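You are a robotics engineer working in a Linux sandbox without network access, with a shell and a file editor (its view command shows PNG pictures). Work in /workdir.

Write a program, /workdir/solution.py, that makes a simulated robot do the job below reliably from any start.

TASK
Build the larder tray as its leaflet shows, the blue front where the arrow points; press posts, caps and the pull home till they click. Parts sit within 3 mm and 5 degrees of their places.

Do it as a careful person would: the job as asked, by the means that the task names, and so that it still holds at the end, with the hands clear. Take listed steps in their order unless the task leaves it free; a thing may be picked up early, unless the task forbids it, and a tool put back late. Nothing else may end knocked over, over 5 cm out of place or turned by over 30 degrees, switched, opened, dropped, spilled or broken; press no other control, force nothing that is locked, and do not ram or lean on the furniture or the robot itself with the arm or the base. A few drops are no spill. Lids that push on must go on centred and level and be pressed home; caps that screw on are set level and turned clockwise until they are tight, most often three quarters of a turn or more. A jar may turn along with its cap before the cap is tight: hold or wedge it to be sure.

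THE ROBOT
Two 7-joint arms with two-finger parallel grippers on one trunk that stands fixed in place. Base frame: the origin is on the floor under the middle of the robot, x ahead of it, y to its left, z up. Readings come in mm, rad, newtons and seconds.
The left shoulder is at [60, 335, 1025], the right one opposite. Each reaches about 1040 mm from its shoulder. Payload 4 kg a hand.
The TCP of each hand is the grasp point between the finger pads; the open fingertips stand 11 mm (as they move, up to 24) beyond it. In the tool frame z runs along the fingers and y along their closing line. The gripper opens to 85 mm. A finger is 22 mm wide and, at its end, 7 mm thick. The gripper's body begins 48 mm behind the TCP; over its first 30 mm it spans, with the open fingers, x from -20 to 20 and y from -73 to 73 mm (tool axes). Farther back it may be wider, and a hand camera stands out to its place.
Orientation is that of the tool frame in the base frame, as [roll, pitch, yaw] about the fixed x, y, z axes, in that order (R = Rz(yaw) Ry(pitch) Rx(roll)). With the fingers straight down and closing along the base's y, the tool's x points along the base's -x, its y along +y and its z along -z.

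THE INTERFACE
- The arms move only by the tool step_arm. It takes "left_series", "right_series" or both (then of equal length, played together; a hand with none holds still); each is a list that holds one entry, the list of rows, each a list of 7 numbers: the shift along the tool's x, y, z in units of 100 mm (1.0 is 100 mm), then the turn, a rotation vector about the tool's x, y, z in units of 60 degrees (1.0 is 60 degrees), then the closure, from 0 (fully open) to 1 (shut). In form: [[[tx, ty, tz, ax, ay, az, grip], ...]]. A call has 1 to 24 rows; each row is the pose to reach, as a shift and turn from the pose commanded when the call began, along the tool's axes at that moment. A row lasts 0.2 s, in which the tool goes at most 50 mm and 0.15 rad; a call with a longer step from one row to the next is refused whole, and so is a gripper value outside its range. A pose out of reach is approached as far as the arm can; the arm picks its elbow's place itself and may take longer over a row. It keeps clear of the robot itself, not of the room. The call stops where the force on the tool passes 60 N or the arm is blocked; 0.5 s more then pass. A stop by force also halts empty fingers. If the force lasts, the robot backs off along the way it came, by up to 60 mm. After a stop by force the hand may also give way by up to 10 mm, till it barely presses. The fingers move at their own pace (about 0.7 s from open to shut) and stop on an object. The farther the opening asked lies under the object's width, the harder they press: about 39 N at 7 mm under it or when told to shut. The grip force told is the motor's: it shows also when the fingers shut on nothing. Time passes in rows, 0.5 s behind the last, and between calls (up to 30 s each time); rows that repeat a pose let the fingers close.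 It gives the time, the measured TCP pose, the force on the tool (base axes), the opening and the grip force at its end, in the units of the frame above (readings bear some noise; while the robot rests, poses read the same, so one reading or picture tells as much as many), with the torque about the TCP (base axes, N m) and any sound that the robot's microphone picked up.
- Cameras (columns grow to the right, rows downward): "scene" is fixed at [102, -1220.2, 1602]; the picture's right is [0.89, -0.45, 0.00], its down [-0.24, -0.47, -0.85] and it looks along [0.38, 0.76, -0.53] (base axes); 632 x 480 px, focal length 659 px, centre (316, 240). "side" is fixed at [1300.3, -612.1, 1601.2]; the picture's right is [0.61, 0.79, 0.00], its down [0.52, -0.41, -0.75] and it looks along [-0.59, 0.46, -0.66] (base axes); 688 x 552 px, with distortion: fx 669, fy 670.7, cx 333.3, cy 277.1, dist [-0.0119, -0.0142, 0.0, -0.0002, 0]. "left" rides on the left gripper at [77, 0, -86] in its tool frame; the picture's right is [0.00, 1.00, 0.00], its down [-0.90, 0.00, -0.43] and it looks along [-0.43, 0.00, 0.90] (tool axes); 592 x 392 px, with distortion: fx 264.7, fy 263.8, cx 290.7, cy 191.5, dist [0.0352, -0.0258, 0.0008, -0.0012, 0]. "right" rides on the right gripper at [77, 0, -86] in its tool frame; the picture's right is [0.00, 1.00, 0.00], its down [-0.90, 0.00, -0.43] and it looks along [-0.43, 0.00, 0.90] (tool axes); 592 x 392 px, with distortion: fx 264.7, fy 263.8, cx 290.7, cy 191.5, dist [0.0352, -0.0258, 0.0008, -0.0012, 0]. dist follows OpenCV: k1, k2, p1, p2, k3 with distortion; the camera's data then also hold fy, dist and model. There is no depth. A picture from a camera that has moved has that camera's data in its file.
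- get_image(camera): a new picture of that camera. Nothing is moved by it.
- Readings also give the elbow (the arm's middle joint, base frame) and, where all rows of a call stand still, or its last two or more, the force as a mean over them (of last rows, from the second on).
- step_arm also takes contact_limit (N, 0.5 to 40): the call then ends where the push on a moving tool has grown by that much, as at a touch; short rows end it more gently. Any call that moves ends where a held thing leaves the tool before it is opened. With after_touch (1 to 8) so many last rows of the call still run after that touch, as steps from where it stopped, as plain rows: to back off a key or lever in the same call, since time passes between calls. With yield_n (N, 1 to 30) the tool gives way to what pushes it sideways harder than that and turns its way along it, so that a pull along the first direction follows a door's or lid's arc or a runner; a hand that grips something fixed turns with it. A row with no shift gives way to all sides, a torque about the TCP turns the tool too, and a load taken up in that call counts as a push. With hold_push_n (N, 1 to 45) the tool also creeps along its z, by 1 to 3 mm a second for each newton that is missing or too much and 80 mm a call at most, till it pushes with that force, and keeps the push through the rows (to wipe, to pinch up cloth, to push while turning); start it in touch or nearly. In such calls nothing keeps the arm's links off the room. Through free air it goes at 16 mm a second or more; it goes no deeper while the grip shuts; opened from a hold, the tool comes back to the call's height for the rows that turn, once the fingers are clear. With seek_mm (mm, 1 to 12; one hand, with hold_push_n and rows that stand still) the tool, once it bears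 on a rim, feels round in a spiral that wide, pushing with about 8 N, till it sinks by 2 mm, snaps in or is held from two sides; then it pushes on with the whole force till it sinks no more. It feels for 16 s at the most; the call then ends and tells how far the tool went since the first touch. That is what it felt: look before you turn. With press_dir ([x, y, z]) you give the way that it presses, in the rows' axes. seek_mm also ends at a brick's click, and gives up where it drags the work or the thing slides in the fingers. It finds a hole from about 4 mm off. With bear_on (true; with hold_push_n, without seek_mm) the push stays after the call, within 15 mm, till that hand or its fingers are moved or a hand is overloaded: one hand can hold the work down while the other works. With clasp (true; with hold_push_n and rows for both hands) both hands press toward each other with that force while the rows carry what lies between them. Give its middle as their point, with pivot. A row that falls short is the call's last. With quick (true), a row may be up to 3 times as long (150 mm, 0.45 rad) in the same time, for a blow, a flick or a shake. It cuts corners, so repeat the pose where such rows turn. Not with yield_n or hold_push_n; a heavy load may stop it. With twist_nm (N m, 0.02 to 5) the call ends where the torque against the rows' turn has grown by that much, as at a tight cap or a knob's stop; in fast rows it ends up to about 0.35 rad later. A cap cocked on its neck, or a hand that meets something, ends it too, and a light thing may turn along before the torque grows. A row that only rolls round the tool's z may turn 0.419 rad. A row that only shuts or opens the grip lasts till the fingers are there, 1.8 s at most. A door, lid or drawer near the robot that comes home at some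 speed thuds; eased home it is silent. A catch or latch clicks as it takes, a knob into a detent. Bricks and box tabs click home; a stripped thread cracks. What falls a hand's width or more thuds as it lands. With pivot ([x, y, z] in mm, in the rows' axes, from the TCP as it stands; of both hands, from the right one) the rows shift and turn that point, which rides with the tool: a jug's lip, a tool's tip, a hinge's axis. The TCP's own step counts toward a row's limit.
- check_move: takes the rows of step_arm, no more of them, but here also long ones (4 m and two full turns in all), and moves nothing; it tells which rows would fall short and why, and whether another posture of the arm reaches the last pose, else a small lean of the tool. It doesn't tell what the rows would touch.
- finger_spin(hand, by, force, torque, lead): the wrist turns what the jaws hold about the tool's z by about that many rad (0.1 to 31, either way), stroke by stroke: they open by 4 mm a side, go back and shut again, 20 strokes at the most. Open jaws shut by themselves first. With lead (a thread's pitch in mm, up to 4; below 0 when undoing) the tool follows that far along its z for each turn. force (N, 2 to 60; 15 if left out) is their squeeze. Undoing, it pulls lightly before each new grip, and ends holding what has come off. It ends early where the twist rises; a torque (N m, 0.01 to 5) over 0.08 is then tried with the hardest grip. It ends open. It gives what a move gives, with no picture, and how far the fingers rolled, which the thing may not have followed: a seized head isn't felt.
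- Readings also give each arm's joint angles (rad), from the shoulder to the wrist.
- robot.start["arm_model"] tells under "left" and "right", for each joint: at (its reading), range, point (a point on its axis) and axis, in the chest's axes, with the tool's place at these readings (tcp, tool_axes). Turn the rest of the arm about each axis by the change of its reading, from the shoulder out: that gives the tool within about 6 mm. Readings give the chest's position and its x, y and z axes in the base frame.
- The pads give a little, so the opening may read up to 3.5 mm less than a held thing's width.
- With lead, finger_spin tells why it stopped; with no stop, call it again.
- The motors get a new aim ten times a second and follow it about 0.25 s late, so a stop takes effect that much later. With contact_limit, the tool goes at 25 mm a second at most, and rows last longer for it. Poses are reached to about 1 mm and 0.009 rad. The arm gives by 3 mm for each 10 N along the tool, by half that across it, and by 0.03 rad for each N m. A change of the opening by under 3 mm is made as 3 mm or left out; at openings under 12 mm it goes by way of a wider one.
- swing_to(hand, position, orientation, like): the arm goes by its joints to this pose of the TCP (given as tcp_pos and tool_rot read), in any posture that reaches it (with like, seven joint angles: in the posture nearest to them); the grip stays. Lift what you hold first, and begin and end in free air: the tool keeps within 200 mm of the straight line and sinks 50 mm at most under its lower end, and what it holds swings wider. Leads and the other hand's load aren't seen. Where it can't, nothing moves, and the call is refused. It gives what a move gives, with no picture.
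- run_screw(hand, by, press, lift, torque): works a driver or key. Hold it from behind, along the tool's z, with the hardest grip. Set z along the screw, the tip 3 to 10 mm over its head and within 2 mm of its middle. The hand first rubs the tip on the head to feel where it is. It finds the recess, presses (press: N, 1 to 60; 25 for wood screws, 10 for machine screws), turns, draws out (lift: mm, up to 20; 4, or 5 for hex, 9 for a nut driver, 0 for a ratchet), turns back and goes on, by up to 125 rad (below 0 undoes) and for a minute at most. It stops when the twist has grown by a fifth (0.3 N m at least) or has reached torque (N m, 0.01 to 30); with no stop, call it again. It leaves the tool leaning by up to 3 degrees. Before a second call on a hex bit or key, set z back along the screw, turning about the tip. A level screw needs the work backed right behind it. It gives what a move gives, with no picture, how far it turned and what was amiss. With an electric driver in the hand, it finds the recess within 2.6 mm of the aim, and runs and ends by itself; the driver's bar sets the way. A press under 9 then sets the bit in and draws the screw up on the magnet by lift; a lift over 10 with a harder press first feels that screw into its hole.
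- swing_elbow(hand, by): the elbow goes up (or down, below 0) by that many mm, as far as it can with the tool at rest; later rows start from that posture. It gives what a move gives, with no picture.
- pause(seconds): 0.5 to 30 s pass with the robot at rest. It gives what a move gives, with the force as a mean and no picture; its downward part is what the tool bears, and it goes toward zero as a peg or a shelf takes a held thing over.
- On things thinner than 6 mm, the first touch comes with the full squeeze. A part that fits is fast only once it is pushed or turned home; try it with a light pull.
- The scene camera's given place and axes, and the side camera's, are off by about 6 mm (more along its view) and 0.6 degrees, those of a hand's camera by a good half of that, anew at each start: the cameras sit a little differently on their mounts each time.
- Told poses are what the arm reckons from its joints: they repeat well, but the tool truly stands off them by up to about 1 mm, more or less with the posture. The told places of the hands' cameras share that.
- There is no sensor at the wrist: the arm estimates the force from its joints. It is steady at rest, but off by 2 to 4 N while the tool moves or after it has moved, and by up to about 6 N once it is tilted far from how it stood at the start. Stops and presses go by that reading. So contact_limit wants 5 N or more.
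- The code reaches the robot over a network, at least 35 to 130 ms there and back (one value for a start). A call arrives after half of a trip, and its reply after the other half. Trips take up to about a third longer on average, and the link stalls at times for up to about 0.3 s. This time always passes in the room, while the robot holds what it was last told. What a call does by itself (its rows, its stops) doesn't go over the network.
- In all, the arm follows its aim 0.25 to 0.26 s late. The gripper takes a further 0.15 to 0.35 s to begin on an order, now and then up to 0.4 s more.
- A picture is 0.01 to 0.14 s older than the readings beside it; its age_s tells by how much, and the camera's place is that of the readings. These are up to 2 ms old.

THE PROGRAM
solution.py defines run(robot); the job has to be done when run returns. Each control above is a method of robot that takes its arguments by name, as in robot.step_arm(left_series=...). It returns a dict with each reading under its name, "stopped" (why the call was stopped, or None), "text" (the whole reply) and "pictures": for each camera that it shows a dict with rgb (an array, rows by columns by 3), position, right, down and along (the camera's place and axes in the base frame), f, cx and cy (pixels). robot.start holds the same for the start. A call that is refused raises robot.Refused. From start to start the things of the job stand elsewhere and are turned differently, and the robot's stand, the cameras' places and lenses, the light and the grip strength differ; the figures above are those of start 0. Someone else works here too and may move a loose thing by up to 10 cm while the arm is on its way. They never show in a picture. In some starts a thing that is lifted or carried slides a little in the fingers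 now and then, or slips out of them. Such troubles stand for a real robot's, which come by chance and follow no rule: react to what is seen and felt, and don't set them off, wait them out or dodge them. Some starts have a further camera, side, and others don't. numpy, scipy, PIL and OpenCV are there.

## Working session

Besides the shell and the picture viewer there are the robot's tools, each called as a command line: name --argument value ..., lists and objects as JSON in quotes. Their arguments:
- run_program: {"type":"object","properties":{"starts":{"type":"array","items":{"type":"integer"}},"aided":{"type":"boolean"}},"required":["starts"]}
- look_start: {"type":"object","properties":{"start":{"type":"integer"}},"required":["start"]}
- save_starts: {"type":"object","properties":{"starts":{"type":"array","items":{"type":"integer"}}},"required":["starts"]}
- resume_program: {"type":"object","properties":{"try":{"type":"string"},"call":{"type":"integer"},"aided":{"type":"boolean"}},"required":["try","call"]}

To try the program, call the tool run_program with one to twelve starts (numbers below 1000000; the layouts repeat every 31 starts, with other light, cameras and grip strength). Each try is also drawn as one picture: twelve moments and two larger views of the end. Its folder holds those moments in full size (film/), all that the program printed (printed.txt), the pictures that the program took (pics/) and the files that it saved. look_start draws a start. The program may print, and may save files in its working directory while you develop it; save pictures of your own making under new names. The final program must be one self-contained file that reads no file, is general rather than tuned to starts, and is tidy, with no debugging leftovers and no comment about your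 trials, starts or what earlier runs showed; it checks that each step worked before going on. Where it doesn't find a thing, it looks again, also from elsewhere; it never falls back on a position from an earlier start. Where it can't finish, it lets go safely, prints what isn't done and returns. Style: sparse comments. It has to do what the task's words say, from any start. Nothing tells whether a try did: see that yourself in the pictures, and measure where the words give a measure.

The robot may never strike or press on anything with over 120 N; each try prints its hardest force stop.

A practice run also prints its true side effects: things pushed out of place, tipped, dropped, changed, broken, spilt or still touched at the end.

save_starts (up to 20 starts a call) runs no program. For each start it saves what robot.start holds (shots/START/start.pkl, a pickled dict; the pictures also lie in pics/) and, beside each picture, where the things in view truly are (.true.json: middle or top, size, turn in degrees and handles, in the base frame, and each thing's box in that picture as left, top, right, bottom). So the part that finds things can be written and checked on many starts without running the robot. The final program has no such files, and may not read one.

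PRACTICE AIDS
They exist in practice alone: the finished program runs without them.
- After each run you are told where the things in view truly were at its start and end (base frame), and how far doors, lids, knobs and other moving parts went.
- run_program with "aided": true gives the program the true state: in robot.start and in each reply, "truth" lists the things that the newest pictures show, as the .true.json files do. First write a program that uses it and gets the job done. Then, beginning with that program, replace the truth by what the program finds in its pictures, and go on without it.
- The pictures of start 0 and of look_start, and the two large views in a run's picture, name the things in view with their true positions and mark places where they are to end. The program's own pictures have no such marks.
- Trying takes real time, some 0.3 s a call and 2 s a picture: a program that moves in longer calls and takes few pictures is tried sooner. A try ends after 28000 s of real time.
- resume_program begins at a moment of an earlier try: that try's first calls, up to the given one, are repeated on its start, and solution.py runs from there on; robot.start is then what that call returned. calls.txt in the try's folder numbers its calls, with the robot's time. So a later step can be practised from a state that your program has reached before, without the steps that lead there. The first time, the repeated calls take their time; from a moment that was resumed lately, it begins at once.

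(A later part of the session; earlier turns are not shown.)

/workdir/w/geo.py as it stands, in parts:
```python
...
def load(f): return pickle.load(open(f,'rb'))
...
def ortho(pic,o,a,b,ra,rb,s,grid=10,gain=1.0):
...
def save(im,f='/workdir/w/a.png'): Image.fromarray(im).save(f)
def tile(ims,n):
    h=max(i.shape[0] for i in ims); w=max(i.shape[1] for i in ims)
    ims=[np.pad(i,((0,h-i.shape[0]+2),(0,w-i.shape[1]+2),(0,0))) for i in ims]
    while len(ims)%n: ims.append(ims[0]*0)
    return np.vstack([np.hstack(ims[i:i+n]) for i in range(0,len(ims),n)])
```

View /workdir/w/m.png

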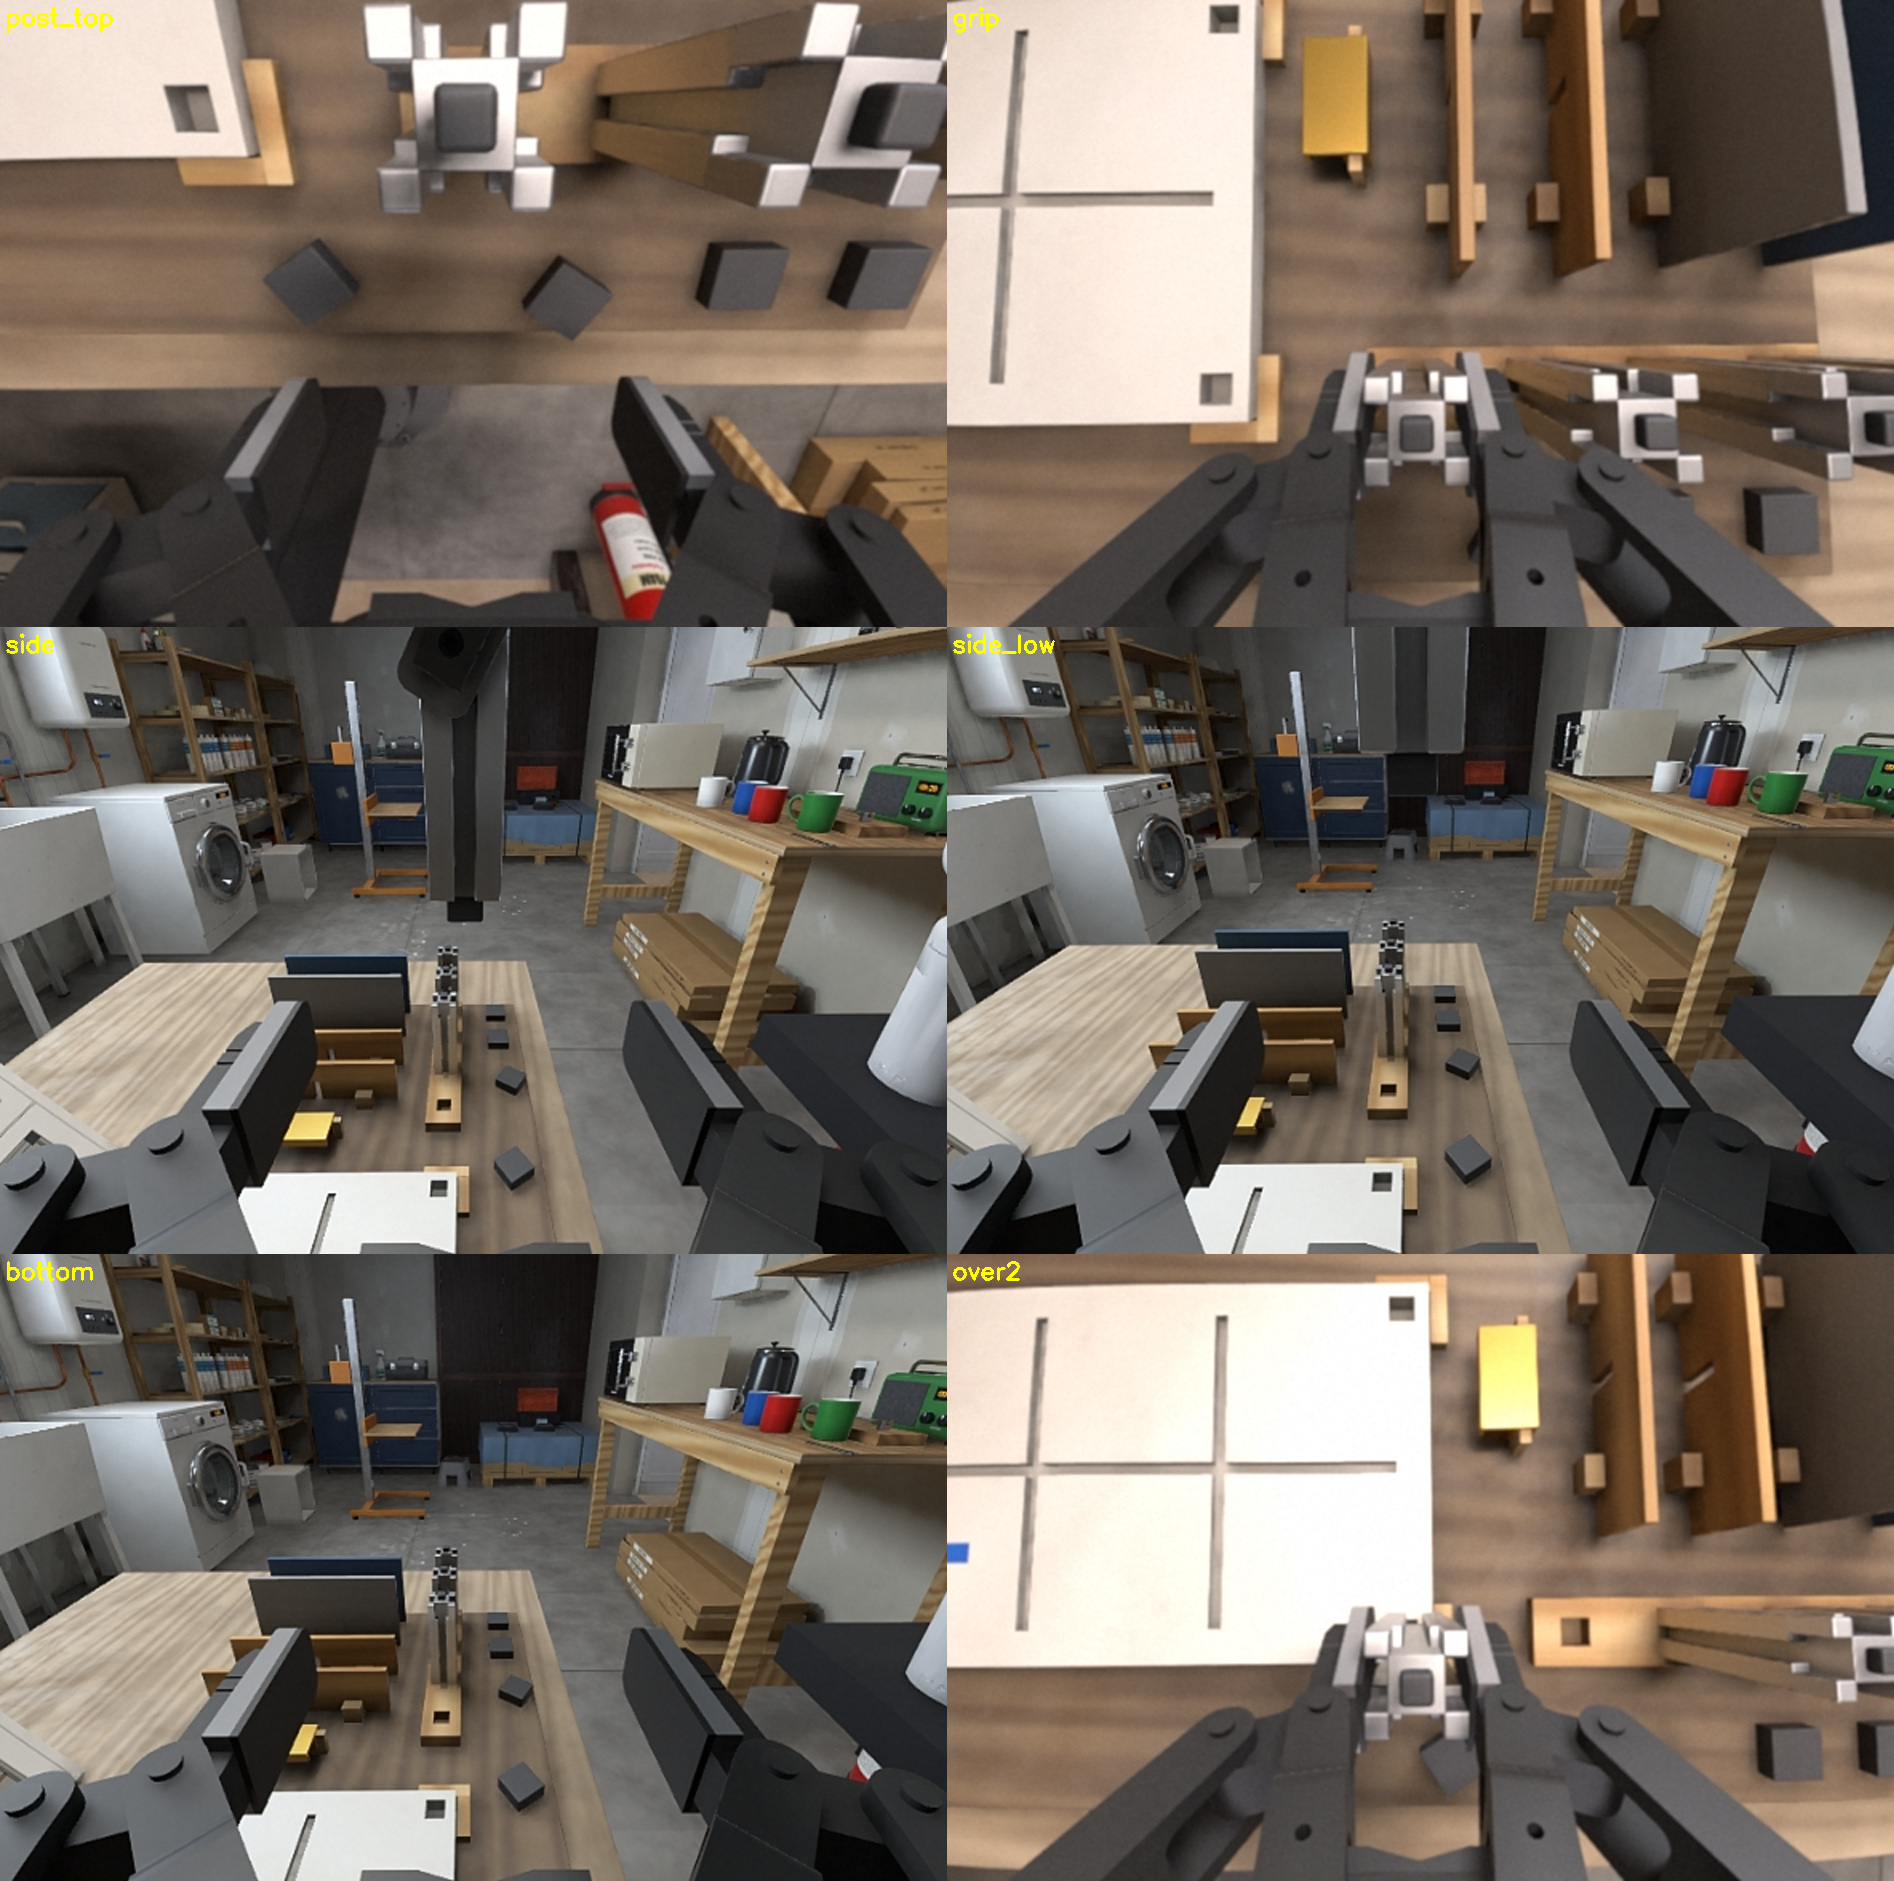

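```bash
cd /workdir/w; cat > vis0.py <<'E'
import pickle, numpy as np, cv2
from scipy.spatial.transform import Rotation as Rot
from scipy.optimize import least_squares
from geo import save, tile, load, ortho
np.set_printoptions(precision=2,suppress=True,linewidth=200)
def T(R=np.eye(3),p=(0,0,0)):
    M=np.eye(4); M[:3,:3]=R; M[:3,3]=p; return M
def ex(v): return T(Rot.from_rotvec(v[3:6]).as_matrix(),v[:3])
def lg(M): return np.r_[M[:3,3],Rot.from_matrix(M[:3,:3]).as_rotvec()]
def ap(M,P): return P@M[:3,:3].T+M[:3,3]
inv=np.linalg.inv
class View:
    def __init__(s,f):
        d=load(f); s.d=d; p=s.pic=d['pic']; s.w=d.get('w',85.2)
        R=Rot.from_matrix(np.array([p['right'],p['down'],p['along']]).T).as_matrix()
        s.told=T(R,p['position']); s.tool=T(d['R'],d['p']); s.cam=s.told.copy()
        s.img=np.array(p['rgb']).astype(np.float32); s.k=np.zeros(4)
    def pix(s,C,k=None):
        p=s.pic; k=s.k if k is None else k
        x=C[...,0]/C[...,2]; y=C[...,1]/C[...,2]
        k1,k2,p1,p2,k3=p['dist']; r2=x*x+y*y; q=1+(k1+k[3])*r2+k2*r2*r2
        x,y=x*q+2*p1*x*y+p2*(r2+2*x*x), y*q+p1*(r2+2*y*y)+2*p2*x*y
        return np.stack([x*p['f']*(1+k[0])+p['cx']+k[1],y*p['fy']*(1+k[0])+p['cy']+k[2]],-1)
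    def proj(s,P): return s.pix(ap(inv(s.cam),np.asarray(P,float)))
    def cal(s):
        p=dict(s.pic); p['position']=s.cam[:3,3]; p['right'],p['down'],p['along']=s.cam[:3,:3].T; return p
def hidden(o,P,boxes):
    b=np.array(boxes,float).reshape(-1,3,2); d=P-o; d=np.where(np.abs(d)<1e-9,1e-9,d)
    t=(b[None]-o[None,None,:,None])/d[:,None,:,None]
    a=t.min(-1).max(-1); z=t.max(-1).min(-1)
    return ((a<z)&(z>0)&(a<1-0.3/np.linalg.norm(d,axis=1)[:,None])).any(1)
def tip(w): return np.sqrt(57.49**2-(w/2-5.7)**2)-33
def grip_boxes(w,m=2.5):
    t=tip(w); h=w/2; B=[(-38,38,-45,45,-200,-62)]
    for x,y0,y1,z0,z1 in [(11,h,h+9,t-38,t),(9,h,h+15,t-38,t-10),(15,h,h+36,t-60,t-36),(20,7,76,-90,t-56)][:3]+[(20,h/2,76,-90,t-52),(20,h,h+42,t-60,t-40)]:
        B+=[(-x-m,x+m,y0-m,y1+m,z0,z1+m),(-x-m,x+m,-y1-m,-y0+m,z0,z1+m)]
    return B
def search(v,uv,n,rng,minstr=3):
    t=np.stack([-n[:,1],n[:,0]],1); s=np.arange(-rng-1,rng+1.01,0.25)
    g=uv[:,None,None]+s[None,:,None,None]*n[:,None,None]+np.array([-1,0,1.])[None,None,:,None]*t[:,None,None]
    g=g.astype(np.float32).reshape(len(uv),-1,2)
    pr=cv2.remap(v.img,g[...,0],g[...,1],cv2.INTER_CUBIC).reshape(len(uv),len(s),3,3).mean(2)
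    d=np.linalg.norm(pr[:,4:]-pr[:,:-4],axis=2)/1.73; s=s[2:-2]
    pk=(d[:,1:-1]>=d[:,:-2])&(d[:,1:-1]>d[:,2:])
    sc=np.where(pk,d[:,1:-1]*np.exp(-0.5*(s[1:-1]/(0.7*rng))**2),0); i=sc.argmax(1)+1; a=np.arange(len(uv))
    den=d[a,i-1]-2*d[a,i]+d[a,i+1]
    off=s[i]+0.125*(d[a,i-1]-d[a,i+1])/np.minimum(den,-1e-6)
    return off,np.where(sc.max(1)>0,d[a,i],0)
def base_segs(g):
    hx,hy,sx,sy,sk,gw,gl,cl,cy=g[:9]; S=[]
    def rect(x0,x1,y0,y1): return [((x0,y0),(x1,y0)),((x1,y0),(x1,y1)),((x1,y1),(x0,y1)),((x0,y1),(x0,y0))]
    S+=rect(-hx,hx,-hy,hy)
    for a in(-1,1):
        for b in(-1,1): S+=rect(a*sx-sk,a*sx+sk,b*sy-sk,b*sy+sk)
    for a in(-1,1):
        for y0,y1 in((-gl,-cy-gw),(-cy+gw,cy-gw),(cy+gw,gl)): S.append(((a*gw,y0),(a*gw,y1)))
        S.append(((-gw,a*gl),(gw,a*gl)))
        for b in(-1,1):
            for c in(-1,1): S.append(((c*gw,a*cy+b*gw),(c*cl,a*cy+b*gw)))
            S.append(((b*cl,a*cy-gw),(b*cl,a*cy+gw)))
    ax,y0,y1,y2,w1,w2=g[9:15]
    A=[(ax-w1,y0),(ax-w1,y1),(ax-w2,y1),(ax,y2),(ax+w2,y1),(ax+w1,y1),(ax+w1,y0)]
    S+=[(A[i],A[(i+1)%7]) for i in range(7)]
    S=np.array(S,float); return np.concatenate([S,np.zeros(S.shape[:2]+(1,))],2)
G0=np.array([105,165,90,150,7,3.4,146.5,86.5,50,-45,81,108,128.7,5,14.])
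def samples(S,step=4,end=1.8):
    I=[];F=[]
    for i,(a,b) in enumerate(S):
        L=np.linalg.norm(b-a); n=max(1,int((L-2*end)/step)+1)
        f=(L/2+(np.arange(n)-(n-1)/2)*step)/L; I+=[i]*n; F+=list(f)
    return np.array(I),np.array(F)
def pts(S,I,F): return S[I,0]+(S[I,1]-S[I,0])*F[:,None]
def measure(v,M,S,I,F,rng,boxes=None):
    P=ap(M,pts(S,I,F)); D=(S[I,1]-S[I,0])@M[:3,:3].T; D/=np.linalg.norm(D,axis=1)[:,None]
    uv=v.proj(P); t=v.proj(P+D*.1)-uv; t/=np.linalg.norm(t,axis=1)[:,None]; n=np.stack([t[:,1],-t[:,0]],1)
    C=ap(inv(v.cam),P)
    ok=(uv[:,0]>5)&(uv[:,0]<586)&(uv[:,1]>5)&(uv[:,1]<386)&(C[:,2]>20)&(np.hypot(C[:,0],C[:,1])<1.45*C[:,2])
    tl=inv(v.tool); ok&=~hidden(ap(tl,v.cam[:3,3]),ap(tl,P),grip_boxes(v.w,4))
    if boxes is not None: ok&=~hidden(ap(inv(M),v.cam[:3,3]),pts(S,I,F),boxes)
    off,st=search(v,uv[ok],n[ok],rng); k=st>4
    j=np.nonzero(ok)[0][k]
    return j,uv[j]+n[j]*off[k,None],n[j],st[k]
def fit_cam(v,M,S,I,F,rngs=(8,5,3,2,1.5)):
    for rng in rngs:
        j,q,n,st=measure(v,M,S,I,F,rng); P=ap(M,pts(S,I[j],F[j]))
        r=least_squares(lambda x:((v.pix(ap(inv(v.cam@ex(x)),P))-q)*n).sum(1),np.zeros(6),loss='cauchy',f_scale=rng/6,x_scale=[1,1,1,.005,.005,.005])
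        v.cam=v.cam@ex(r.x)
    return j,q,n,r.fun
def draw(v,P,col=(255,0,0),s=3,im=None):
    if im is None: im=cv2.resize(np.array(v.pic['rgb']),None,fx=s,fy=s,interpolation=cv2.INTER_CUBIC)
    for u in P: cv2.circle(im,(int(round((u[0]+.5)*s-.5)),int(round((u[1]+.5)*s-.5))),1,col,-1)
    return im
E
cat > cal1.py <<'E'
from vis0 import *
import sys
run=sys.argv[1]; yc=float(sys.argv[2])
M=T(p=(715,yc,770)); S=base_segs(G0); I,F=samples(S)
for h in 'lr':
    V=[View(f'../runs/{run}/{h}{t}.pkl') for t in 'c0 s0 s1 s2 s3 s4 c1 c2 c3 c4 c5'.split()]
    obs=[]
    for v in V:
        o=fit_cam(v,M,S,I,F); obs.append(o); x=lg(inv(v.told)@v.cam)
        print(h,len(o[0]),'rms %.2f'%np.median(np.abs(o[3])),x[:3],np.degrees(x[3:]))
    if h=='l': save(draw(V[0],V[0].proj(ap(M,pts(S,I[obs[0][0]],F[obs[0][0]])))))
    # free cameras: geometry + intrinsics
    def res(x):
        g=G0+x[:15]; g[3]=150; Sx=base_segs(g); k=x[15:19]*[.01,1,1,.01]; out=[x[3:4]]
        for i,(v,(j,q,n,_)) in enumerate(zip(V,obs)):
            out.append(((v.pix(ap(inv(v.cam@ex(x[19+6*i:25+6*i]*[1,1,1,.005,.005,.005]))@M,pts(Sx,I[j],F[j])),k)-q)*n).sum(1))
        return np.concatenate(out)
    r=least_squares(res,np.zeros(19+6*len(V)),loss='cauchy',f_scale=.2,max_nfev=15)
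    print('geom',G0+r.x[:15],'intr',r.x[15:19],np.median(np.abs(r.fun)))
E
time python3 cal1.py 006_start0 -35
```

```text
l 544 rms 0.19 [4.02 3.1  2.15] [0.08 0.04 0.08]
l 498 rms 0.13 [3.61 2.29 2.  ] [-0.17  0.05  0.07]
l 446 rms 0.08 [ 0.94 -0.56  0.27] [-0.02  0.1   0.07]
l 532 rms 0.09 [-4.19 -0.22  0.32] [0.02 0.05 0.1 ]
l 379 rms 0.08 [-1.46  1.15  1.31] [-0.16 -0.    0.07]
l 440 rms 0.25 [ 4.68 -0.55 -1.86] [-0.75 -1.06 -0.02]
l 522 rms 0.11 [3.68 0.68 1.97] [-0.14 -0.01  0.06]
l 516 rms 0.11 [ 0.9  -2.87  3.15] [-0.06  0.01  0.09]
l 189 rms 0.17 [3.55 1.98 2.15] [ 0.04 -0.    0.06]
l 350 rms 0.18 [3.84 2.02 1.96] [-0.13 -0.03  0.08]
l 296 rms 0.10 [ 3.23 -1.25  2.91] [-0.13  0.01  0.08]
geom [105.   164.94  89.99 150.     7.31   3.5  146.58  86.59  49.98 -44.97  81.01 107.6  128.99   5.42  14.33] intr [ 0.14 -0.28 -0.47 -0.03] 0.08031704954364001
r 546 rms 0.14 [ 4.56  0.17 -4.69] [ 0.1  -0.05  0.36]
r 513 rms 0.13 [ 4.19  0.42 -4.95] [ 0.07 -0.01  0.35]
r 519 rms 0.10 [ 1.69 -3.43 -6.59] [-0.05 -0.1   0.29]
r 568 rms 0.10 [-4.03 -2.24 -6.52] [-0.02  0.07  0.36]
r 412 rms 0.09 [ 2.28  3.91 -3.22] [-0.08  0.05  0.39]
r 487 rms 0.10 [-2.09  4.75 -2.95] [-0.    0.    0.33]
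r 526 rms 0.12 [ 3.96 -1.91 -5.02] [-0.2  -0.05  0.33]
r 493 rms 0.09 [ 0.65  3.68 -6.09] [-0.11 -0.06  0.31]
r 187 rms 0.07 [ 4.28 -0.16 -5.14] [-0.16 -0.08  0.32]
r 325 rms 0.11 [ 4.31  0.03 -4.98] [-0.12 -0.07  0.33]
r 316 rms 0.09 [ 3.32  1.81 -5.51] [-0.13 -0.03  0.3 ]
geom [105.25 165.18  90.   150.     7.09   3.41 146.45  86.45  50.   -45.01  81.36 107.92 128.64   5.2   13.98] intr [ 0.48 -0.29  0.07 -0.15] 0.08832685522001052
real	0m5.077s
user	0m7.357s
sys	0m0.183s
```

View /workdir/w/a.png

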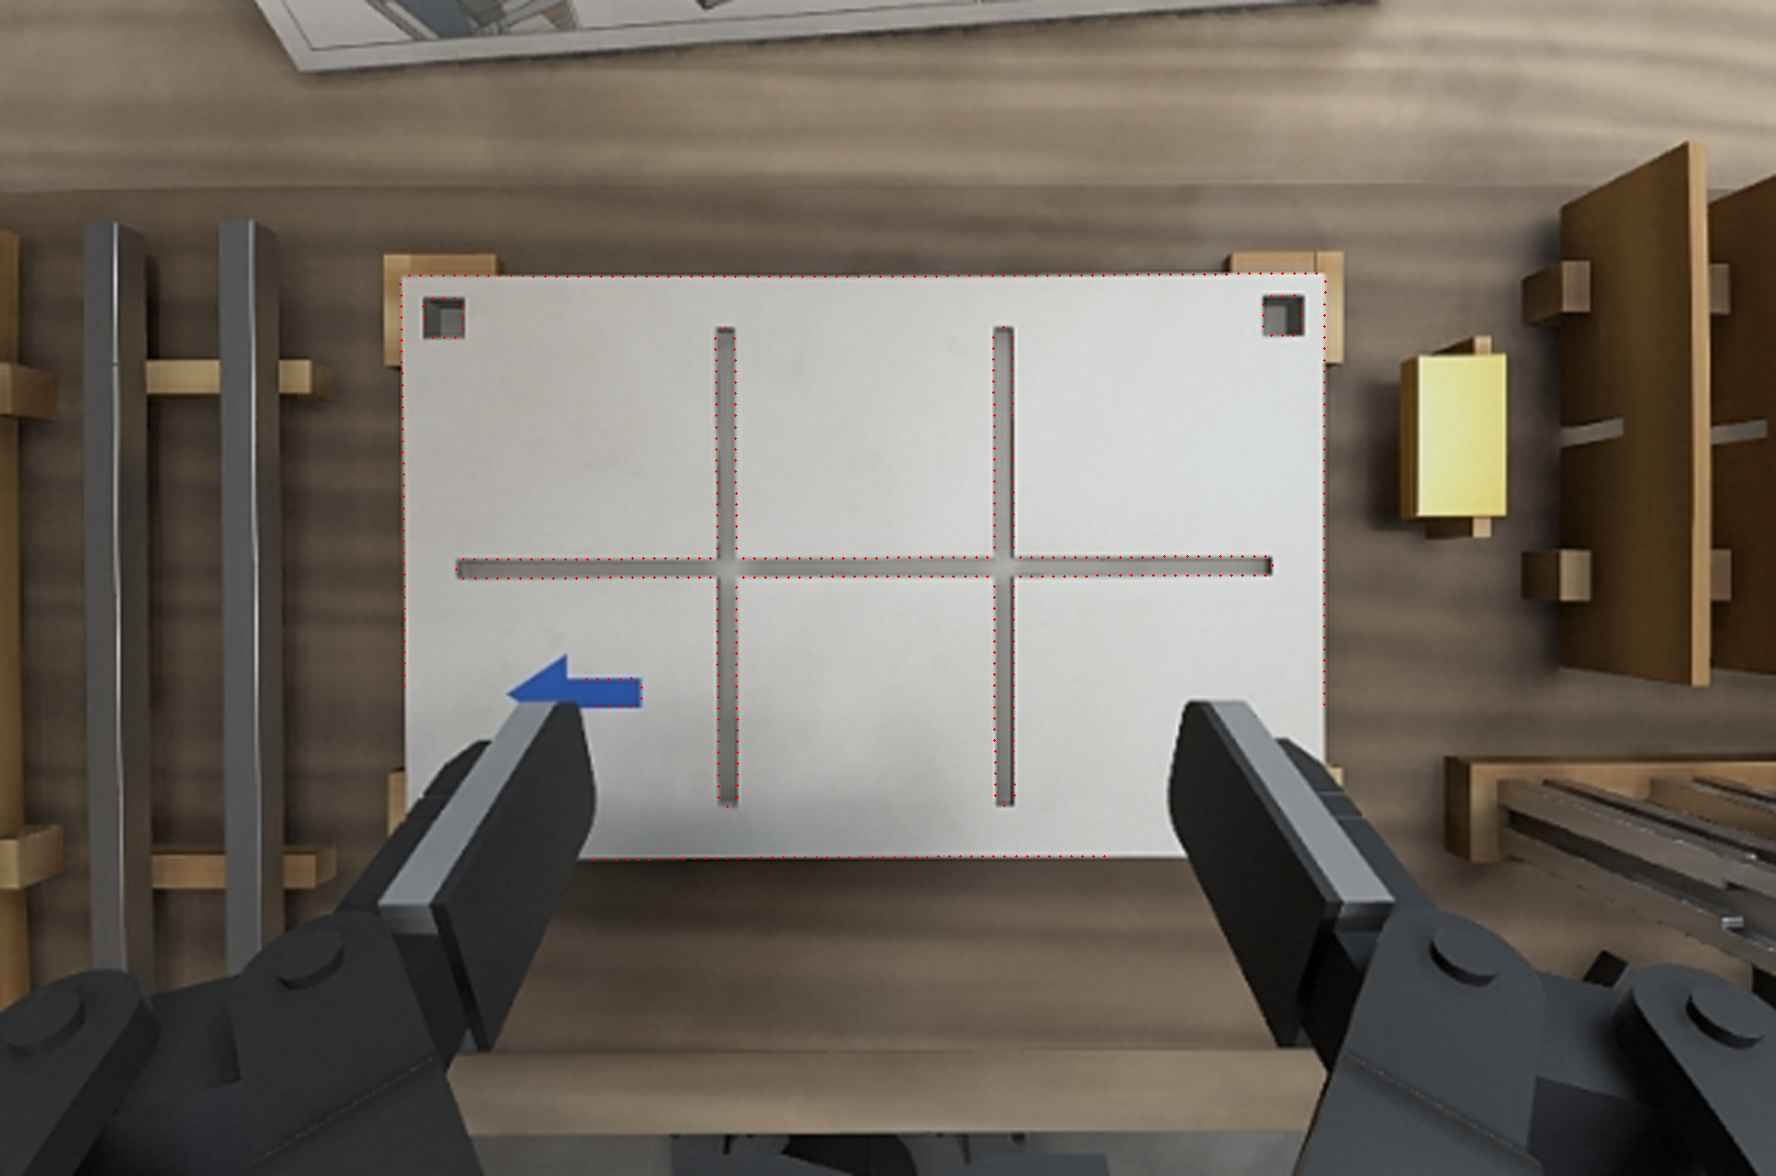

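```bash
cd /workdir/w; cat > cal2.py <<'E'
from vis0 import *
import sys
run=sys.argv[1]; yc=float(sys.argv[2])
G0[4]=7.15;G0[5]=3.45;G0[11]=107.8;G0[12]=128.8;G0[13]=5.3;G0[14]=14.1
M=T(p=(715,yc-3,770)); S=base_segs(G0); I,F=samples(S)
U=np.array([1,1,1,.005,.005,.005])
for h in 'lr':
    names='c0 s0 s1 s2 s3 s4 c1 c2 c3 c4 c5'.split()
    V=[View(f'../runs/{run}/{h}{t}.pkl') for t in names]
    obs=[fit_cam(v,M,S,I,F) for v in V]
    def solve(sel):
        def res(x):
            E=ex(x[:6]*U); B=M@ex(x[6:12]*U); k=x[12:16]*[.01,1,1,.01]; out=[x[12:16]*[.2,.2,.2,.2]]
            for a,i in enumerate(sel):
                v=V[i]; j,q,n,_=obs[i]; d=x[16+6*a:22+6*a]
                c=v.tool@ex(d*U)@inv(v.tool)@v.told@E
                r=((v.pix(ap(inv(c)@B,pts(S,I[j],F[j])),k)-q)*n).sum(1)
                out+=[.25*np.sign(r)*np.sqrt(np.log1p((r/.25)**2))*.5, d*.15/np.array([.4,.4,.4,.2,.2,.2])]
            return np.concatenate(out)
        x0=np.zeros(16+6*len(sel))
        r=least_squares(res,x0,max_nfev=60); return r.x
    x=solve(range(len(V)))
    print(h,'E',x[:3],np.degrees(x[3:6]*.005),'B',ap(M@ex(x[6:12]*U),np.zeros(3)),np.degrees(x[9:12]*.005),'k',x[12:16])
    for i,v in enumerate(V): d=x[16+6*i:22+6*i]; print('  ',names[i],v.tool[:3,:3]@d[:3],v.tool[:3,:3]@np.degrees(d[3:]*.005), lg(inv(v.tool)@v.told)[:3])
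    pickle.dump(x[:16],open(f'cal_{run}_{h}.pkl','wb'))
    x=solve([1,2,3,4,5]);print(h,'E',x[:3],np.degrees(x[3:6]*.005),'B',ap(M@ex(x[6:12]*U),np.zeros(3)),np.degrees(x[9:12]*.005),'k',x[12:16])
E
time python3 cal2.py 006_start0 -35; python3 -c "
import pickle;p=pickle.load(open('../runs/006_start0/lc0.pkl','rb'))['pic'];print({k:v for k,v in p.items() if k!='rgb'}, p['along'].tolist())"
```

```text
l E [-1.3   1.93 -1.42] [-0.03 -0.06  0.29] B [714.12 -33.91 772.99] [ 0.05 -0.06 -0.22] k [ 0.03 -0.8  -0.73 -0.  ]
   c0 [-0.72 -3.25 -0.4 ] [-0.14 -0.   -0.03] [ 76.65  -0.42 -85.42]
   s0 [-1.88 -3.17 -0.27] [-0.02  0.06  0.  ] [ 76.69  -0.19 -85.65]
   s1 [-1.05 -1.45  0.03] [-0.04 -0.02 -0.02] [ 76.73  -0.06 -85.51]
   s2 [ 1.31 -1.85  0.19] [-0.07 -0.07 -0.05] [ 76.85   0.51 -85.49]
   s3 [-1.08  1.42  0.04] [ 0.01  0.03 -0.02] [ 77.08  -0.15 -85.34]
   s4 [0.98 1.13 0.28] [-0.02  0.01 -0.02] [ 77.32  -0.03 -85.15]
   c1 [ 1.88 -3.11  0.74] [-0.09 -0.06 -0.02] [ 75.95  -0.12 -85.63]
   c2 [-0.33  1.58  0.17] [-0.01  0.02 -0.01] [ 76.19  -0.21 -85.95]
   c3 [ 0.76  2.98 -0.25] [ 0.04 -0.02  0.05] [ 76.38  -0.28 -85.65]
   c4 [-0.34  3.47 -0.23] [0.07 0.03 0.  ] [ 76.39  -0.25 -85.39]
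   c5 [ 0.47  2.26 -0.31] [-0.    0.05 -0.01] [ 76.25  -0.5  -85.88]
l E [   7.3   411.85 -867.41] [-0.13 -2.17  4.63] B [ 578.16  -37.07 1720.55] [ 0.77 -0.06 -4.99] k [ 0.33 -0.43 -0.32 -0.07]
r E [-0.38 -0.07 -5.07] [-0.1  -0.    0.26] B [714.55 -37.19 768.8 ] [0.03 0.08 0.08] k [ 0.69  0.36 -0.06 -0.12]
   c0 [ 0.37 -0.29  0.02] [-0.01 -0.03 -0.03] [ 77.24   0.18 -86.4 ]
   s0 [ 0.29 -0.2  -0.19] [-0.04 -0.01  0.  ] [ 77.62   0.53 -86.52]
   s1 [-0.02 -0.55  0.08] [ 0.08 -0.02  0.01] [ 77.28  -0.24 -86.52]
   s2 [ 0.28  0.18 -0.26] [-0.02 -0.04 -0.04] [ 76.94  -0.46 -86.43]
   s3 [ 0.37 -0.08  0.24] [-0.03 -0.03  0.03] [ 76.93   0.7  -86.4 ]
   s4 [0.34 0.28 0.39] [0.03 0.01 0.03] [ 76.3    0.36 -86.39]
   c1 [ 0.65  0.04 -0.29] [-0.01 -0.03 -0.03] [ 77.52   0.49 -86.  ]
   c2 [-0.77  0.22  0.53] [0.01 0.04 0.03] [ 77.01   0.5  -86.81]
   c3 [-0.49  0.25 -0.34] [-0.01  0.02  0.  ] [ 77.51   0.24 -86.14]
   c4 [-0.42  0.05 -0.19] [-0.05 -0.01 -0.02] [ 77.58   0.01 -86.61]
   c5 [-0.61  0.11  0.01] [0.04 0.04 0.02] [ 77.61   0.43 -86.18]
r E [-20.94  13.71 -28.87] [ -0.18   6.53 -13.42] B [698.77 -24.97 793.97] [-2.1   0.11 15.08] k [ 0.9   0.31 -0.05 -0.27]
{'position': array([ 717.2,  -33.7, 1059.4]), 'right': array([-2.5e-03, -1.0e+00,  1.0e-04]), 'down': array([-1.    ,  0.0025,  0.009 ]), 'along': array([-9.e-03, -1.e-04, -1.e+00]), 'f': 264.7, 'cx': 290.7, 'cy': 191.5, 'fy': 263.8, 'dist': array([ 0.0352, -0.0258,  0.0008, -0.0012,  0.    ]), 'model': 'radial', 'age_s': 0.114} [-0.009, -0.0001, -1.0]
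real	0m7.551s
user	0m13.470s
sys	0m0.096s
```

```bash
cd /workdir/w; cat > cal2.py <<'E'
from vis0 import *
import sys
run=sys.argv[1]; yc=float(sys.argv[2])
G0[4]=7.15;G0[5]=3.45;G0[11]=107.8;G0[12]=128.8;G0[13]=5.3;G0[14]=14.1
M=T(p=(715,yc-3,770)); S=base_segs(G0); I,F=samples(S)
U=np.array([1,1,1,.005,.005,.005])
def gn(res,x,nrob,sig=.25,it=8):
    for _ in range(it):
        r=res(x); J=np.stack([(res(x+np.eye(len(x))[i]*1e-3)-r)/1e-3 for i in range(len(x))],1)
        w=np.ones(len(r))
        if _>1: w[:nrob]=1/(1+(r[:nrob]/sig)**2)
        H=J.T@(J*w[:,None]); x=x-np.linalg.solve(H+1e-6*np.eye(len(x)),J.T@(w*r))
    return x,H
a=np.arctan2(.4306,.9026)
MOUNT=T(np.array([[0,1,0],[-np.cos(a),0,-np.sin(a)],[-np.sin(a),0,np.cos(a)]]).T,(77,0,-86))
for h in 'lr':
    names='c0 s0 s1 s2 s3 s4 c1 c2 c3 c4 c5'.split()
    V=[View(f'../runs/{run}/{h}{t}.pkl') for t in names]
    obs=[fit_cam(v,M,S,I,F,(10,8,6,5,3,2,1.5)) for v in V]
    def solve(sel,mode):
        nr=sum(len(obs[i][0]) for i in sel)
        def res(x):
            E=ex(x[:6]*U); B=M@ex(x[6:12]*U); k=x[12:16]*[.01,1,1,.01]; out=[];pr=[(x[12:16]-[0,-.4,-.4,0])*[.5,.5,.5,.5],x[:12]*.05]
            for a,i in enumerate(sel):
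                v=V[i]; j,q,n,_=obs[i]; d=x[16+6*a:22+6*a]
                tl=v.told@inv(MOUNT)
                if mode: tl[:3,3]=v.tool[:3,3]
                c=tl@ex(d*U)@MOUNT@E
                out.append(((v.pix(ap(inv(c)@B,pts(S,I[j],F[j])),k)-q)*n).sum(1)); pr.append(d*.3/np.array([.4,.4,.4,.2,.2,.2]))
            return np.concatenate(out+pr)
        return gn(res,np.zeros(16+6*len(sel)),nr)[0]
    for mode in (0,1):
      for sel in (range(11),[1,2,3,4,5]):
        x=solve(sel,mode)
        print(h,mode,'E',x[:3],np.degrees(x[3:6]*.005),'B',ap(M@ex(x[6:12]*U),np.zeros(3)),np.degrees(x[9:12]*.005),'k',x[12:16],'rms',x[16:].reshape(-1,6).std(0))
        if len(sel)>5 and mode==0:
          for i,v in enumerate(V): d=x[16+6*i:22+6*i]; print('  ',names[i],v.tool[:3,:3]@d[:3],v.tool[:3,:3]@np.degrees(d[3:]*.005), (v.told@inv(MOUNT))[:3,3]-v.tool[:3,3])
          pickle.dump(x[:16],open(f'cal_{run}_{h}.pkl','wb'))
E
time python3 cal2.py 006_start0 -35
```

```text
l 0 E [-2.11  1.1   3.03] [-0.04  0.01 -0.01] B [715.4  -31.32 768.6 ] [-0.02 -0.05  0.08] k [ 0.1  -0.63 -0.59 -0.03] rms [1.42 1.89 0.26 0.2  0.16 0.06]
   c0 [-0.39 -1.53 -0.17] [-0.09 -0.02 -0.02] [-0.06  0.37 -0.68]
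   s0 [-0.37 -1.59 -0.01] [-0.08  0.04 -0.  ] [-0.25  0.24 -0.4 ]
   s1 [-0.65 -0.5   0.07] [-0.07  0.02 -0.01] [ 0.05  0.34 -0.46]
   s2 [ 0.63 -0.24  0.14] [-0.04 -0.01 -0.02] [-0.32  0.44 -0.53]
   s3 [0.38 4.22 0.26] [ 0.01 -0.05 -0.  ] [-0.11  0.27 -0.73]
   s4 [ 1.43 -2.01  0.46] [-0.02 -0.03  0.01] [-0.13  0.2  -0.85]
   c1 [ 0.17 -1.53 -0.04] [ 0.03 -0.03  0.04] [-0.21  0.08 -1.05]
   c2 [-0.53 -1.09 -0.17] [-0.02 -0.06  0.01] [ 0.13  0.57 -0.56]
   c3 [-0.21 -1.5  -0.46] [ 0.03 -0.02  0.03] [-0.35  0.36 -0.64]
   c4 [-0.56  4.92 -0.18] [0.08 0.04 0.01] [-0.16  0.31 -0.85]
   c5 [0.11 0.83 0.09] [0.06 0.09 0.04] [-0.28  0.72 -0.58]
l 0 E [-1.47  2.05  1.03] [ 0.   -0.13  0.37] B [714.51 -31.6  770.85] [ 0.08 -0.06 -0.33] k [-0.04 -0.47 -0.76 -0.  ] rms [1.99 1.23 0.07 0.06 0.11 0.04]
l 1 E [-2.12  1.3   2.68] [-0.04  0.   -0.  ] B [715.4  -31.63 769.61] [-0.02 -0.05  0.07] k [ 0.1  -0.64 -0.58 -0.03] rms [1.43 1.9  0.3  0.19 0.16 0.06]
l 1 E [-1.51  1.9   1.39] [ 0.   -0.12  0.34] B [714.74 -31.87 771.04] [ 0.08 -0.06 -0.29] k [-0.03 -0.47 -0.75 -0.01] rms [2.01 1.2  0.11 0.06 0.11 0.03]
r 0 E [ 0.32 -0.68 -5.81] [-0.01 -0.06  0.16] B [714.66 -33.15 770.83] [-0.01  0.09  0.17] k [ 0.11 -0.12 -0.85  0.19] rms [1.51 1.64 0.92 0.28 0.24 0.14]
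   c0 [ 0.27 -1.98  0.12] [-0.07 -0.03 -0.04] [ 0.04 -0.17  0.46]
   s0 [-0.44 -2.24  0.5 ] [-0.07 -0.05 -0.02] [ 0.61 -0.37  0.56]
   s1 [ 0.57 -1.76  0.44] [-0.04 -0.01 -0.01] [ 0.31 -0.1   0.57]
   s2 [ 1.99  1.89 -0.2 ] [-0.02 -0.06 -0.02] [ 0.41 -0.24  0.46]
   s3 [-0.61  3.08  0.49] [ 0.05 -0.09  0.04] [ 0.44 -0.21  0.35]
   s4 [0.53 0.71 0.33] [-0.03 -0.06 -0.06] [ 0.51 -0.34  0.36]
   c1 [ 0.98 -1.76  1.26] [0.05 0.07 0.01] [ 0.38 -0.45  0.45]
   c2 [-1.24 -1.89  0.53] [-0.02  0.11  0.02] [ 0.42 -0.45  0.62]
   c3 [-0.21 -0.69 -0.14] [-0.05  0.02 -0.03] [ 0.39 -0.17  0.41]
   c4 [-1.09  1.6  -2.66] [-0.09  0.11  0.02] [0.24 0.08 0.8 ]
   c5 [-0.75  3.01 -0.67] [ 0.14 -0.06  0.18] [ 0.45 -0.08  0.53]
r 0 E [ 1.8  -2.14 -8.8 ] [-0.37 -0.24  0.24] B [714.31 -33.87 769.79] [0.23 0.27 0.08] k [ 1.51  0.17 -0.1   0.1 ] rms [1.73 1.66 0.67 0.12 0.21 0.29]
r 1 E [ 0.34 -0.6  -5.93] [-0.01 -0.06  0.15] B [714.22 -32.94 770.43] [-0.01  0.09  0.17] k [ 0.12 -0.13 -0.86  0.17] rms [1.5  1.71 0.9  0.28 0.24 0.13]
r 1 E [ 2.03 -2.07 -8.91] [-0.37 -0.29  0.32] B [713.9  -33.73 769.48] [ 0.26  0.27 -0.01] k [ 1.5   0.19 -0.1   0.1 ] rms [1.67 1.71 0.67 0.12 0.22 0.3 ]
real	0m6.020s
user	0m9.664s
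sys	0m0.083s
```

```bash
cd /workdir/w; python3 - <<'E'
s=open('vis0.py').read()
s=s.replace("def search(v,uv,n,rng,minstr=3):","def search(v,uv,n,rng,pol=None):")
s=s.replace("d=np.linalg.norm(pr[:,4:]-pr[:,:-4],axis=2)/1.73; s=s[2:-2]","dd=pr[:,4:]-pr[:,:-4]; d=np.linalg.norm(dd,axis=2)/1.73; s=s[2:-2]\n    if pol is not None: d=np.maximum(dd.mean(2)*pol,0)")
s=s.replace("off,st=search(v,uv[ok],n[ok],rng)","off,st=search(v,uv[ok],n[ok],rng,pol)").replace("def measure(v,M,S,I,F,rng,boxes=None):","def measure(v,M,S,I,F,rng,boxes=None,pol=None):").replace("j,q,n,st=measure(v,M,S,I,F,rng);","j,q,n,st=measure(v,M,S,I,F,rng,pol=1);")
a=s.index("def base_segs"); b=s.index("G0=")
s=s[:a]+'''def base_segs(g):
    hx,hy,sx,sy,sk,gw,gl,cl,cy=g[:9]
    def rect(x0,x1,y0,y1): return [(x0,y0),(x0,y1),(x1,y1),(x1,y0)]
    L=[rect(-hx,hx,-hy,hy)[::-1]]+[rect(a*sx-sk,a*sx+sk,b*sy-sk,b*sy+sk) for a in(-1,1) for b in(-1,1)]
    half=[(-gw,-gl),(-gw,-cy-gw),(-cl,-cy-gw),(-cl,-cy+gw),(-gw,-cy+gw),(-gw,cy-gw),(-cl,cy-gw),(-cl,cy+gw),(-gw,cy+gw),(-gw,gl)]
    L.append(half+[(-x,-y) for x,y in half])
    ax,y0,y1,y2,w1,w2=g[9:15]
    L.append([(ax-w1,y0),(ax-w1,y1),(ax-w2,y1),(ax,y2),(ax+w2,y1),(ax+w1,y1),(ax+w1,y0)])
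    S=np.array([(A[i-1],A[i]) for A in L for i in range(len(A))],float); return np.concatenate([S,np.zeros(S.shape[:2]+(1,))],2)
'''+s[b:]
open('vis0.py','w').write(s)
E
time python3 cal2.py 006_start0 -35
```

```text
l 0 E [-1.35  1.76  4.16] [-0.03 -0.03  0.14] B [715.   -30.1  767.56] [ 0.04 -0.04 -0.07] k [ 0.11 -0.51 -0.61  0.  ] rms [0.12 0.15 0.14 0.07 0.07 0.04]
   c0 [-0.18 -0.13 -0.07] [-0.03 -0.03 -0.01] [-0.06  0.37 -0.68]
   s0 [ 0.24  0.15 -0.07] [-0.01  0.03  0.01] [-0.25  0.24 -0.4 ]
   s1 [-0.11  0.09 -0.02] [-0.02  0.   -0.  ] [ 0.05  0.34 -0.46]
   s2 [ 0.17 -0.12 -0.04] [-0.03 -0.01 -0.02] [-0.32  0.44 -0.53]
   s3 [ 0.15 -0.04  0.03] [-0.01 -0.01 -0.  ] [-0.11  0.27 -0.73]
   s4 [ 0.08 -0.12  0.11] [ 0.01 -0.    0.02] [-0.13  0.2  -0.85]
   c1 [-0.24  0.24  0.28] [ 0.   -0.01  0.01] [-0.21  0.08 -1.05]
   c2 [-0.25 -0.1   0.13] [ 0.02 -0.   -0.01] [ 0.13  0.57 -0.56]
   c3 [ 0.12  0.1  -0.07] [ 0.02 -0.02  0.02] [-0.35  0.36 -0.64]
   c4 [-0.02  0.06 -0.06] [ 0.03  0.01 -0.  ] [-0.16  0.31 -0.85]
   c5 [ 0.04 -0.17 -0.2 ] [ 0.02  0.04 -0.01] [-0.28  0.72 -0.58]
l 0 E [-1.08  2.98  1.87] [-0.01 -0.12  0.34] B [714.38 -30.27 770.29] [ 0.08 -0.05 -0.28] k [ 0.02 -0.49 -0.67  0.01] rms [0.12 0.11 0.07 0.04 0.06 0.05]
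l 1 E [-1.37  1.97  3.8 ] [-0.03 -0.03  0.15] B [715.   -30.41 768.58] [ 0.04 -0.04 -0.07] k [ 0.11 -0.51 -0.6   0.  ] rms [0.11 0.09 0.12 0.06 0.08 0.04]
l 1 E [-1.09  2.84  2.24] [-0.01 -0.11  0.32] B [714.59 -30.55 770.49] [ 0.08 -0.05 -0.27] k [ 0.02 -0.49 -0.67  0.  ] rms [0.09 0.1  0.11 0.04 0.06 0.04]
r 0 E [-0.74 -0.21 -4.5 ] [-0.08 -0.03  0.36] B [714.73 -30.35 768.56] [-0.01  0.01 -0.03] k [ 0.42 -0.22 -0.24 -0.11] rms [0.36 0.33 0.17 0.13 0.11 0.05]
   c0 [ 0.38 -0.28 -0.1 ] [ 0.   -0.07 -0.03] [ 0.04 -0.17  0.46]
   s0 [ 0.29 -0.09 -0.12] [-0.04 -0.04 -0.01] [ 0.61 -0.37  0.56]
   s1 [ 0.05 -0.25 -0.19] [ 0.04 -0.05 -0.02] [ 0.31 -0.1   0.57]
   s2 [0.45 0.06 0.1 ] [ 0.02  0.01 -0.  ] [ 0.41 -0.24  0.46]
   s3 [ 0.33  0.02 -0.01] [-0.05 -0.05 -0.01] [ 0.44 -0.21  0.35]
   s4 [ 0.44  0.29 -0.05] [0.02 0.01 0.01] [ 0.51 -0.34  0.36]
   c1 [0.24 0.21 0.57] [0.01 0.02 0.02] [ 0.38 -0.45  0.45]
   c2 [-0.68  0.19  0.17] [0.01 0.02 0.03] [ 0.42 -0.45  0.62]
   c3 [-0.68 -0.13 -0.07] [-0.02  0.03  0.02] [ 0.39 -0.17  0.41]
   c4 [-0.47 -0.08 -0.15] [-0.03  0.05 -0.  ] [0.24 0.08 0.8 ]
   c5 [-0.34  0.03 -0.14] [0.02 0.01 0.03] [ 0.45 -0.08  0.53]
r 0 E [-0.62 -0.81 -3.34] [-0.06 -0.05  0.43] B [714.58 -30.45 767.37] [-0.    0.04 -0.09] k [ 0.4  -0.33 -0.37 -0.09] rms [0.09 0.17 0.07 0.12 0.08 0.05]
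r 1 E [-0.76 -0.13 -4.61] [-0.08 -0.03  0.35] B [714.29 -30.13 768.14] [-0.01  0.01 -0.02] k [ 0.43 -0.23 -0.24 -0.11] rms [0.35 0.32 0.22 0.13 0.1  0.05]
r 1 E [-0.57 -0.71 -3.48] [-0.06 -0.06  0.45] B [714.11 -30.22 767.06] [-0.    0.04 -0.11] k [ 0.41 -0.33 -0.36 -0.09] rms [0.07 0.18 0.09 0.13 0.09 0.04]
real	0m5.713s
user	0m9.371s
sys	0m0.091s
```

```bash
cd /workdir/w; cat > meas.py <<'E'
from vis0 import *
U=np.array([1,1,1,.005,.005,.005])
def cv(run,name,h):
    x=pickle.load(open(f'cal_{run}_{h}.pkl','rb')); v=View(f'../runs/{run}/{name}.pkl'); v.cam=v.told@ex(x[:6]*U); v.k=x[12:16]*[.01,1,1,.01]
    p=v.cal(); p['f']*=1+v.k[0]; p['fy']*=1+v.k[0]; p['cx']+=v.k[1]; p['cy']+=v.k[2]; v.p=p
    return v
X,Y,Z=np.eye(3)
E
python3 - <<'E'
from meas import *
r='006_start0'
ims=[ortho(cv(r,'post_top','r').p,[625,-271,861],-Y,X,(-18,18),(-18,18),16,5),
ortho(cv(r,'post_top2','r').p,[625,-327+13,755],X,Z,(-18,18),(80,116),16,5),
ortho(cv(r,'post_top2','r').p,[625,-271,868],-Y,X,(-18,18),(-18,18),16,5),
ortho(cv(r,'side_low','l').p,[601.5,-100+13,1055],X,Z,(-18,18),(-6,30),16,5,2),
ortho(cv(r,'side_low','l').p,[601.5,-100+6.5,1055],X,Z,(-18,18),(-6,30),16,5,2),
ortho(cv(r,'side','l').p,[601.5,-100+6.5,1055],X,Z,(-18,18),(-6,30),16,5,2),
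ortho(cv(r,'rc3','r').p,[765,-30-200,780],-Y,X,(-25,25),(-40,40),9,5),
ortho(cv(r,'rc0','r').p,[765,-30-200,780],-Y,X,(-25,25),(-40,40),9,5),
ortho(cv(r,'pre','r').p,[765,-30-200,780],-Y,X,(-25,25),(-40,40),9,5),
]
save(tile(ims,3))
E
```

```text
(no output)
```

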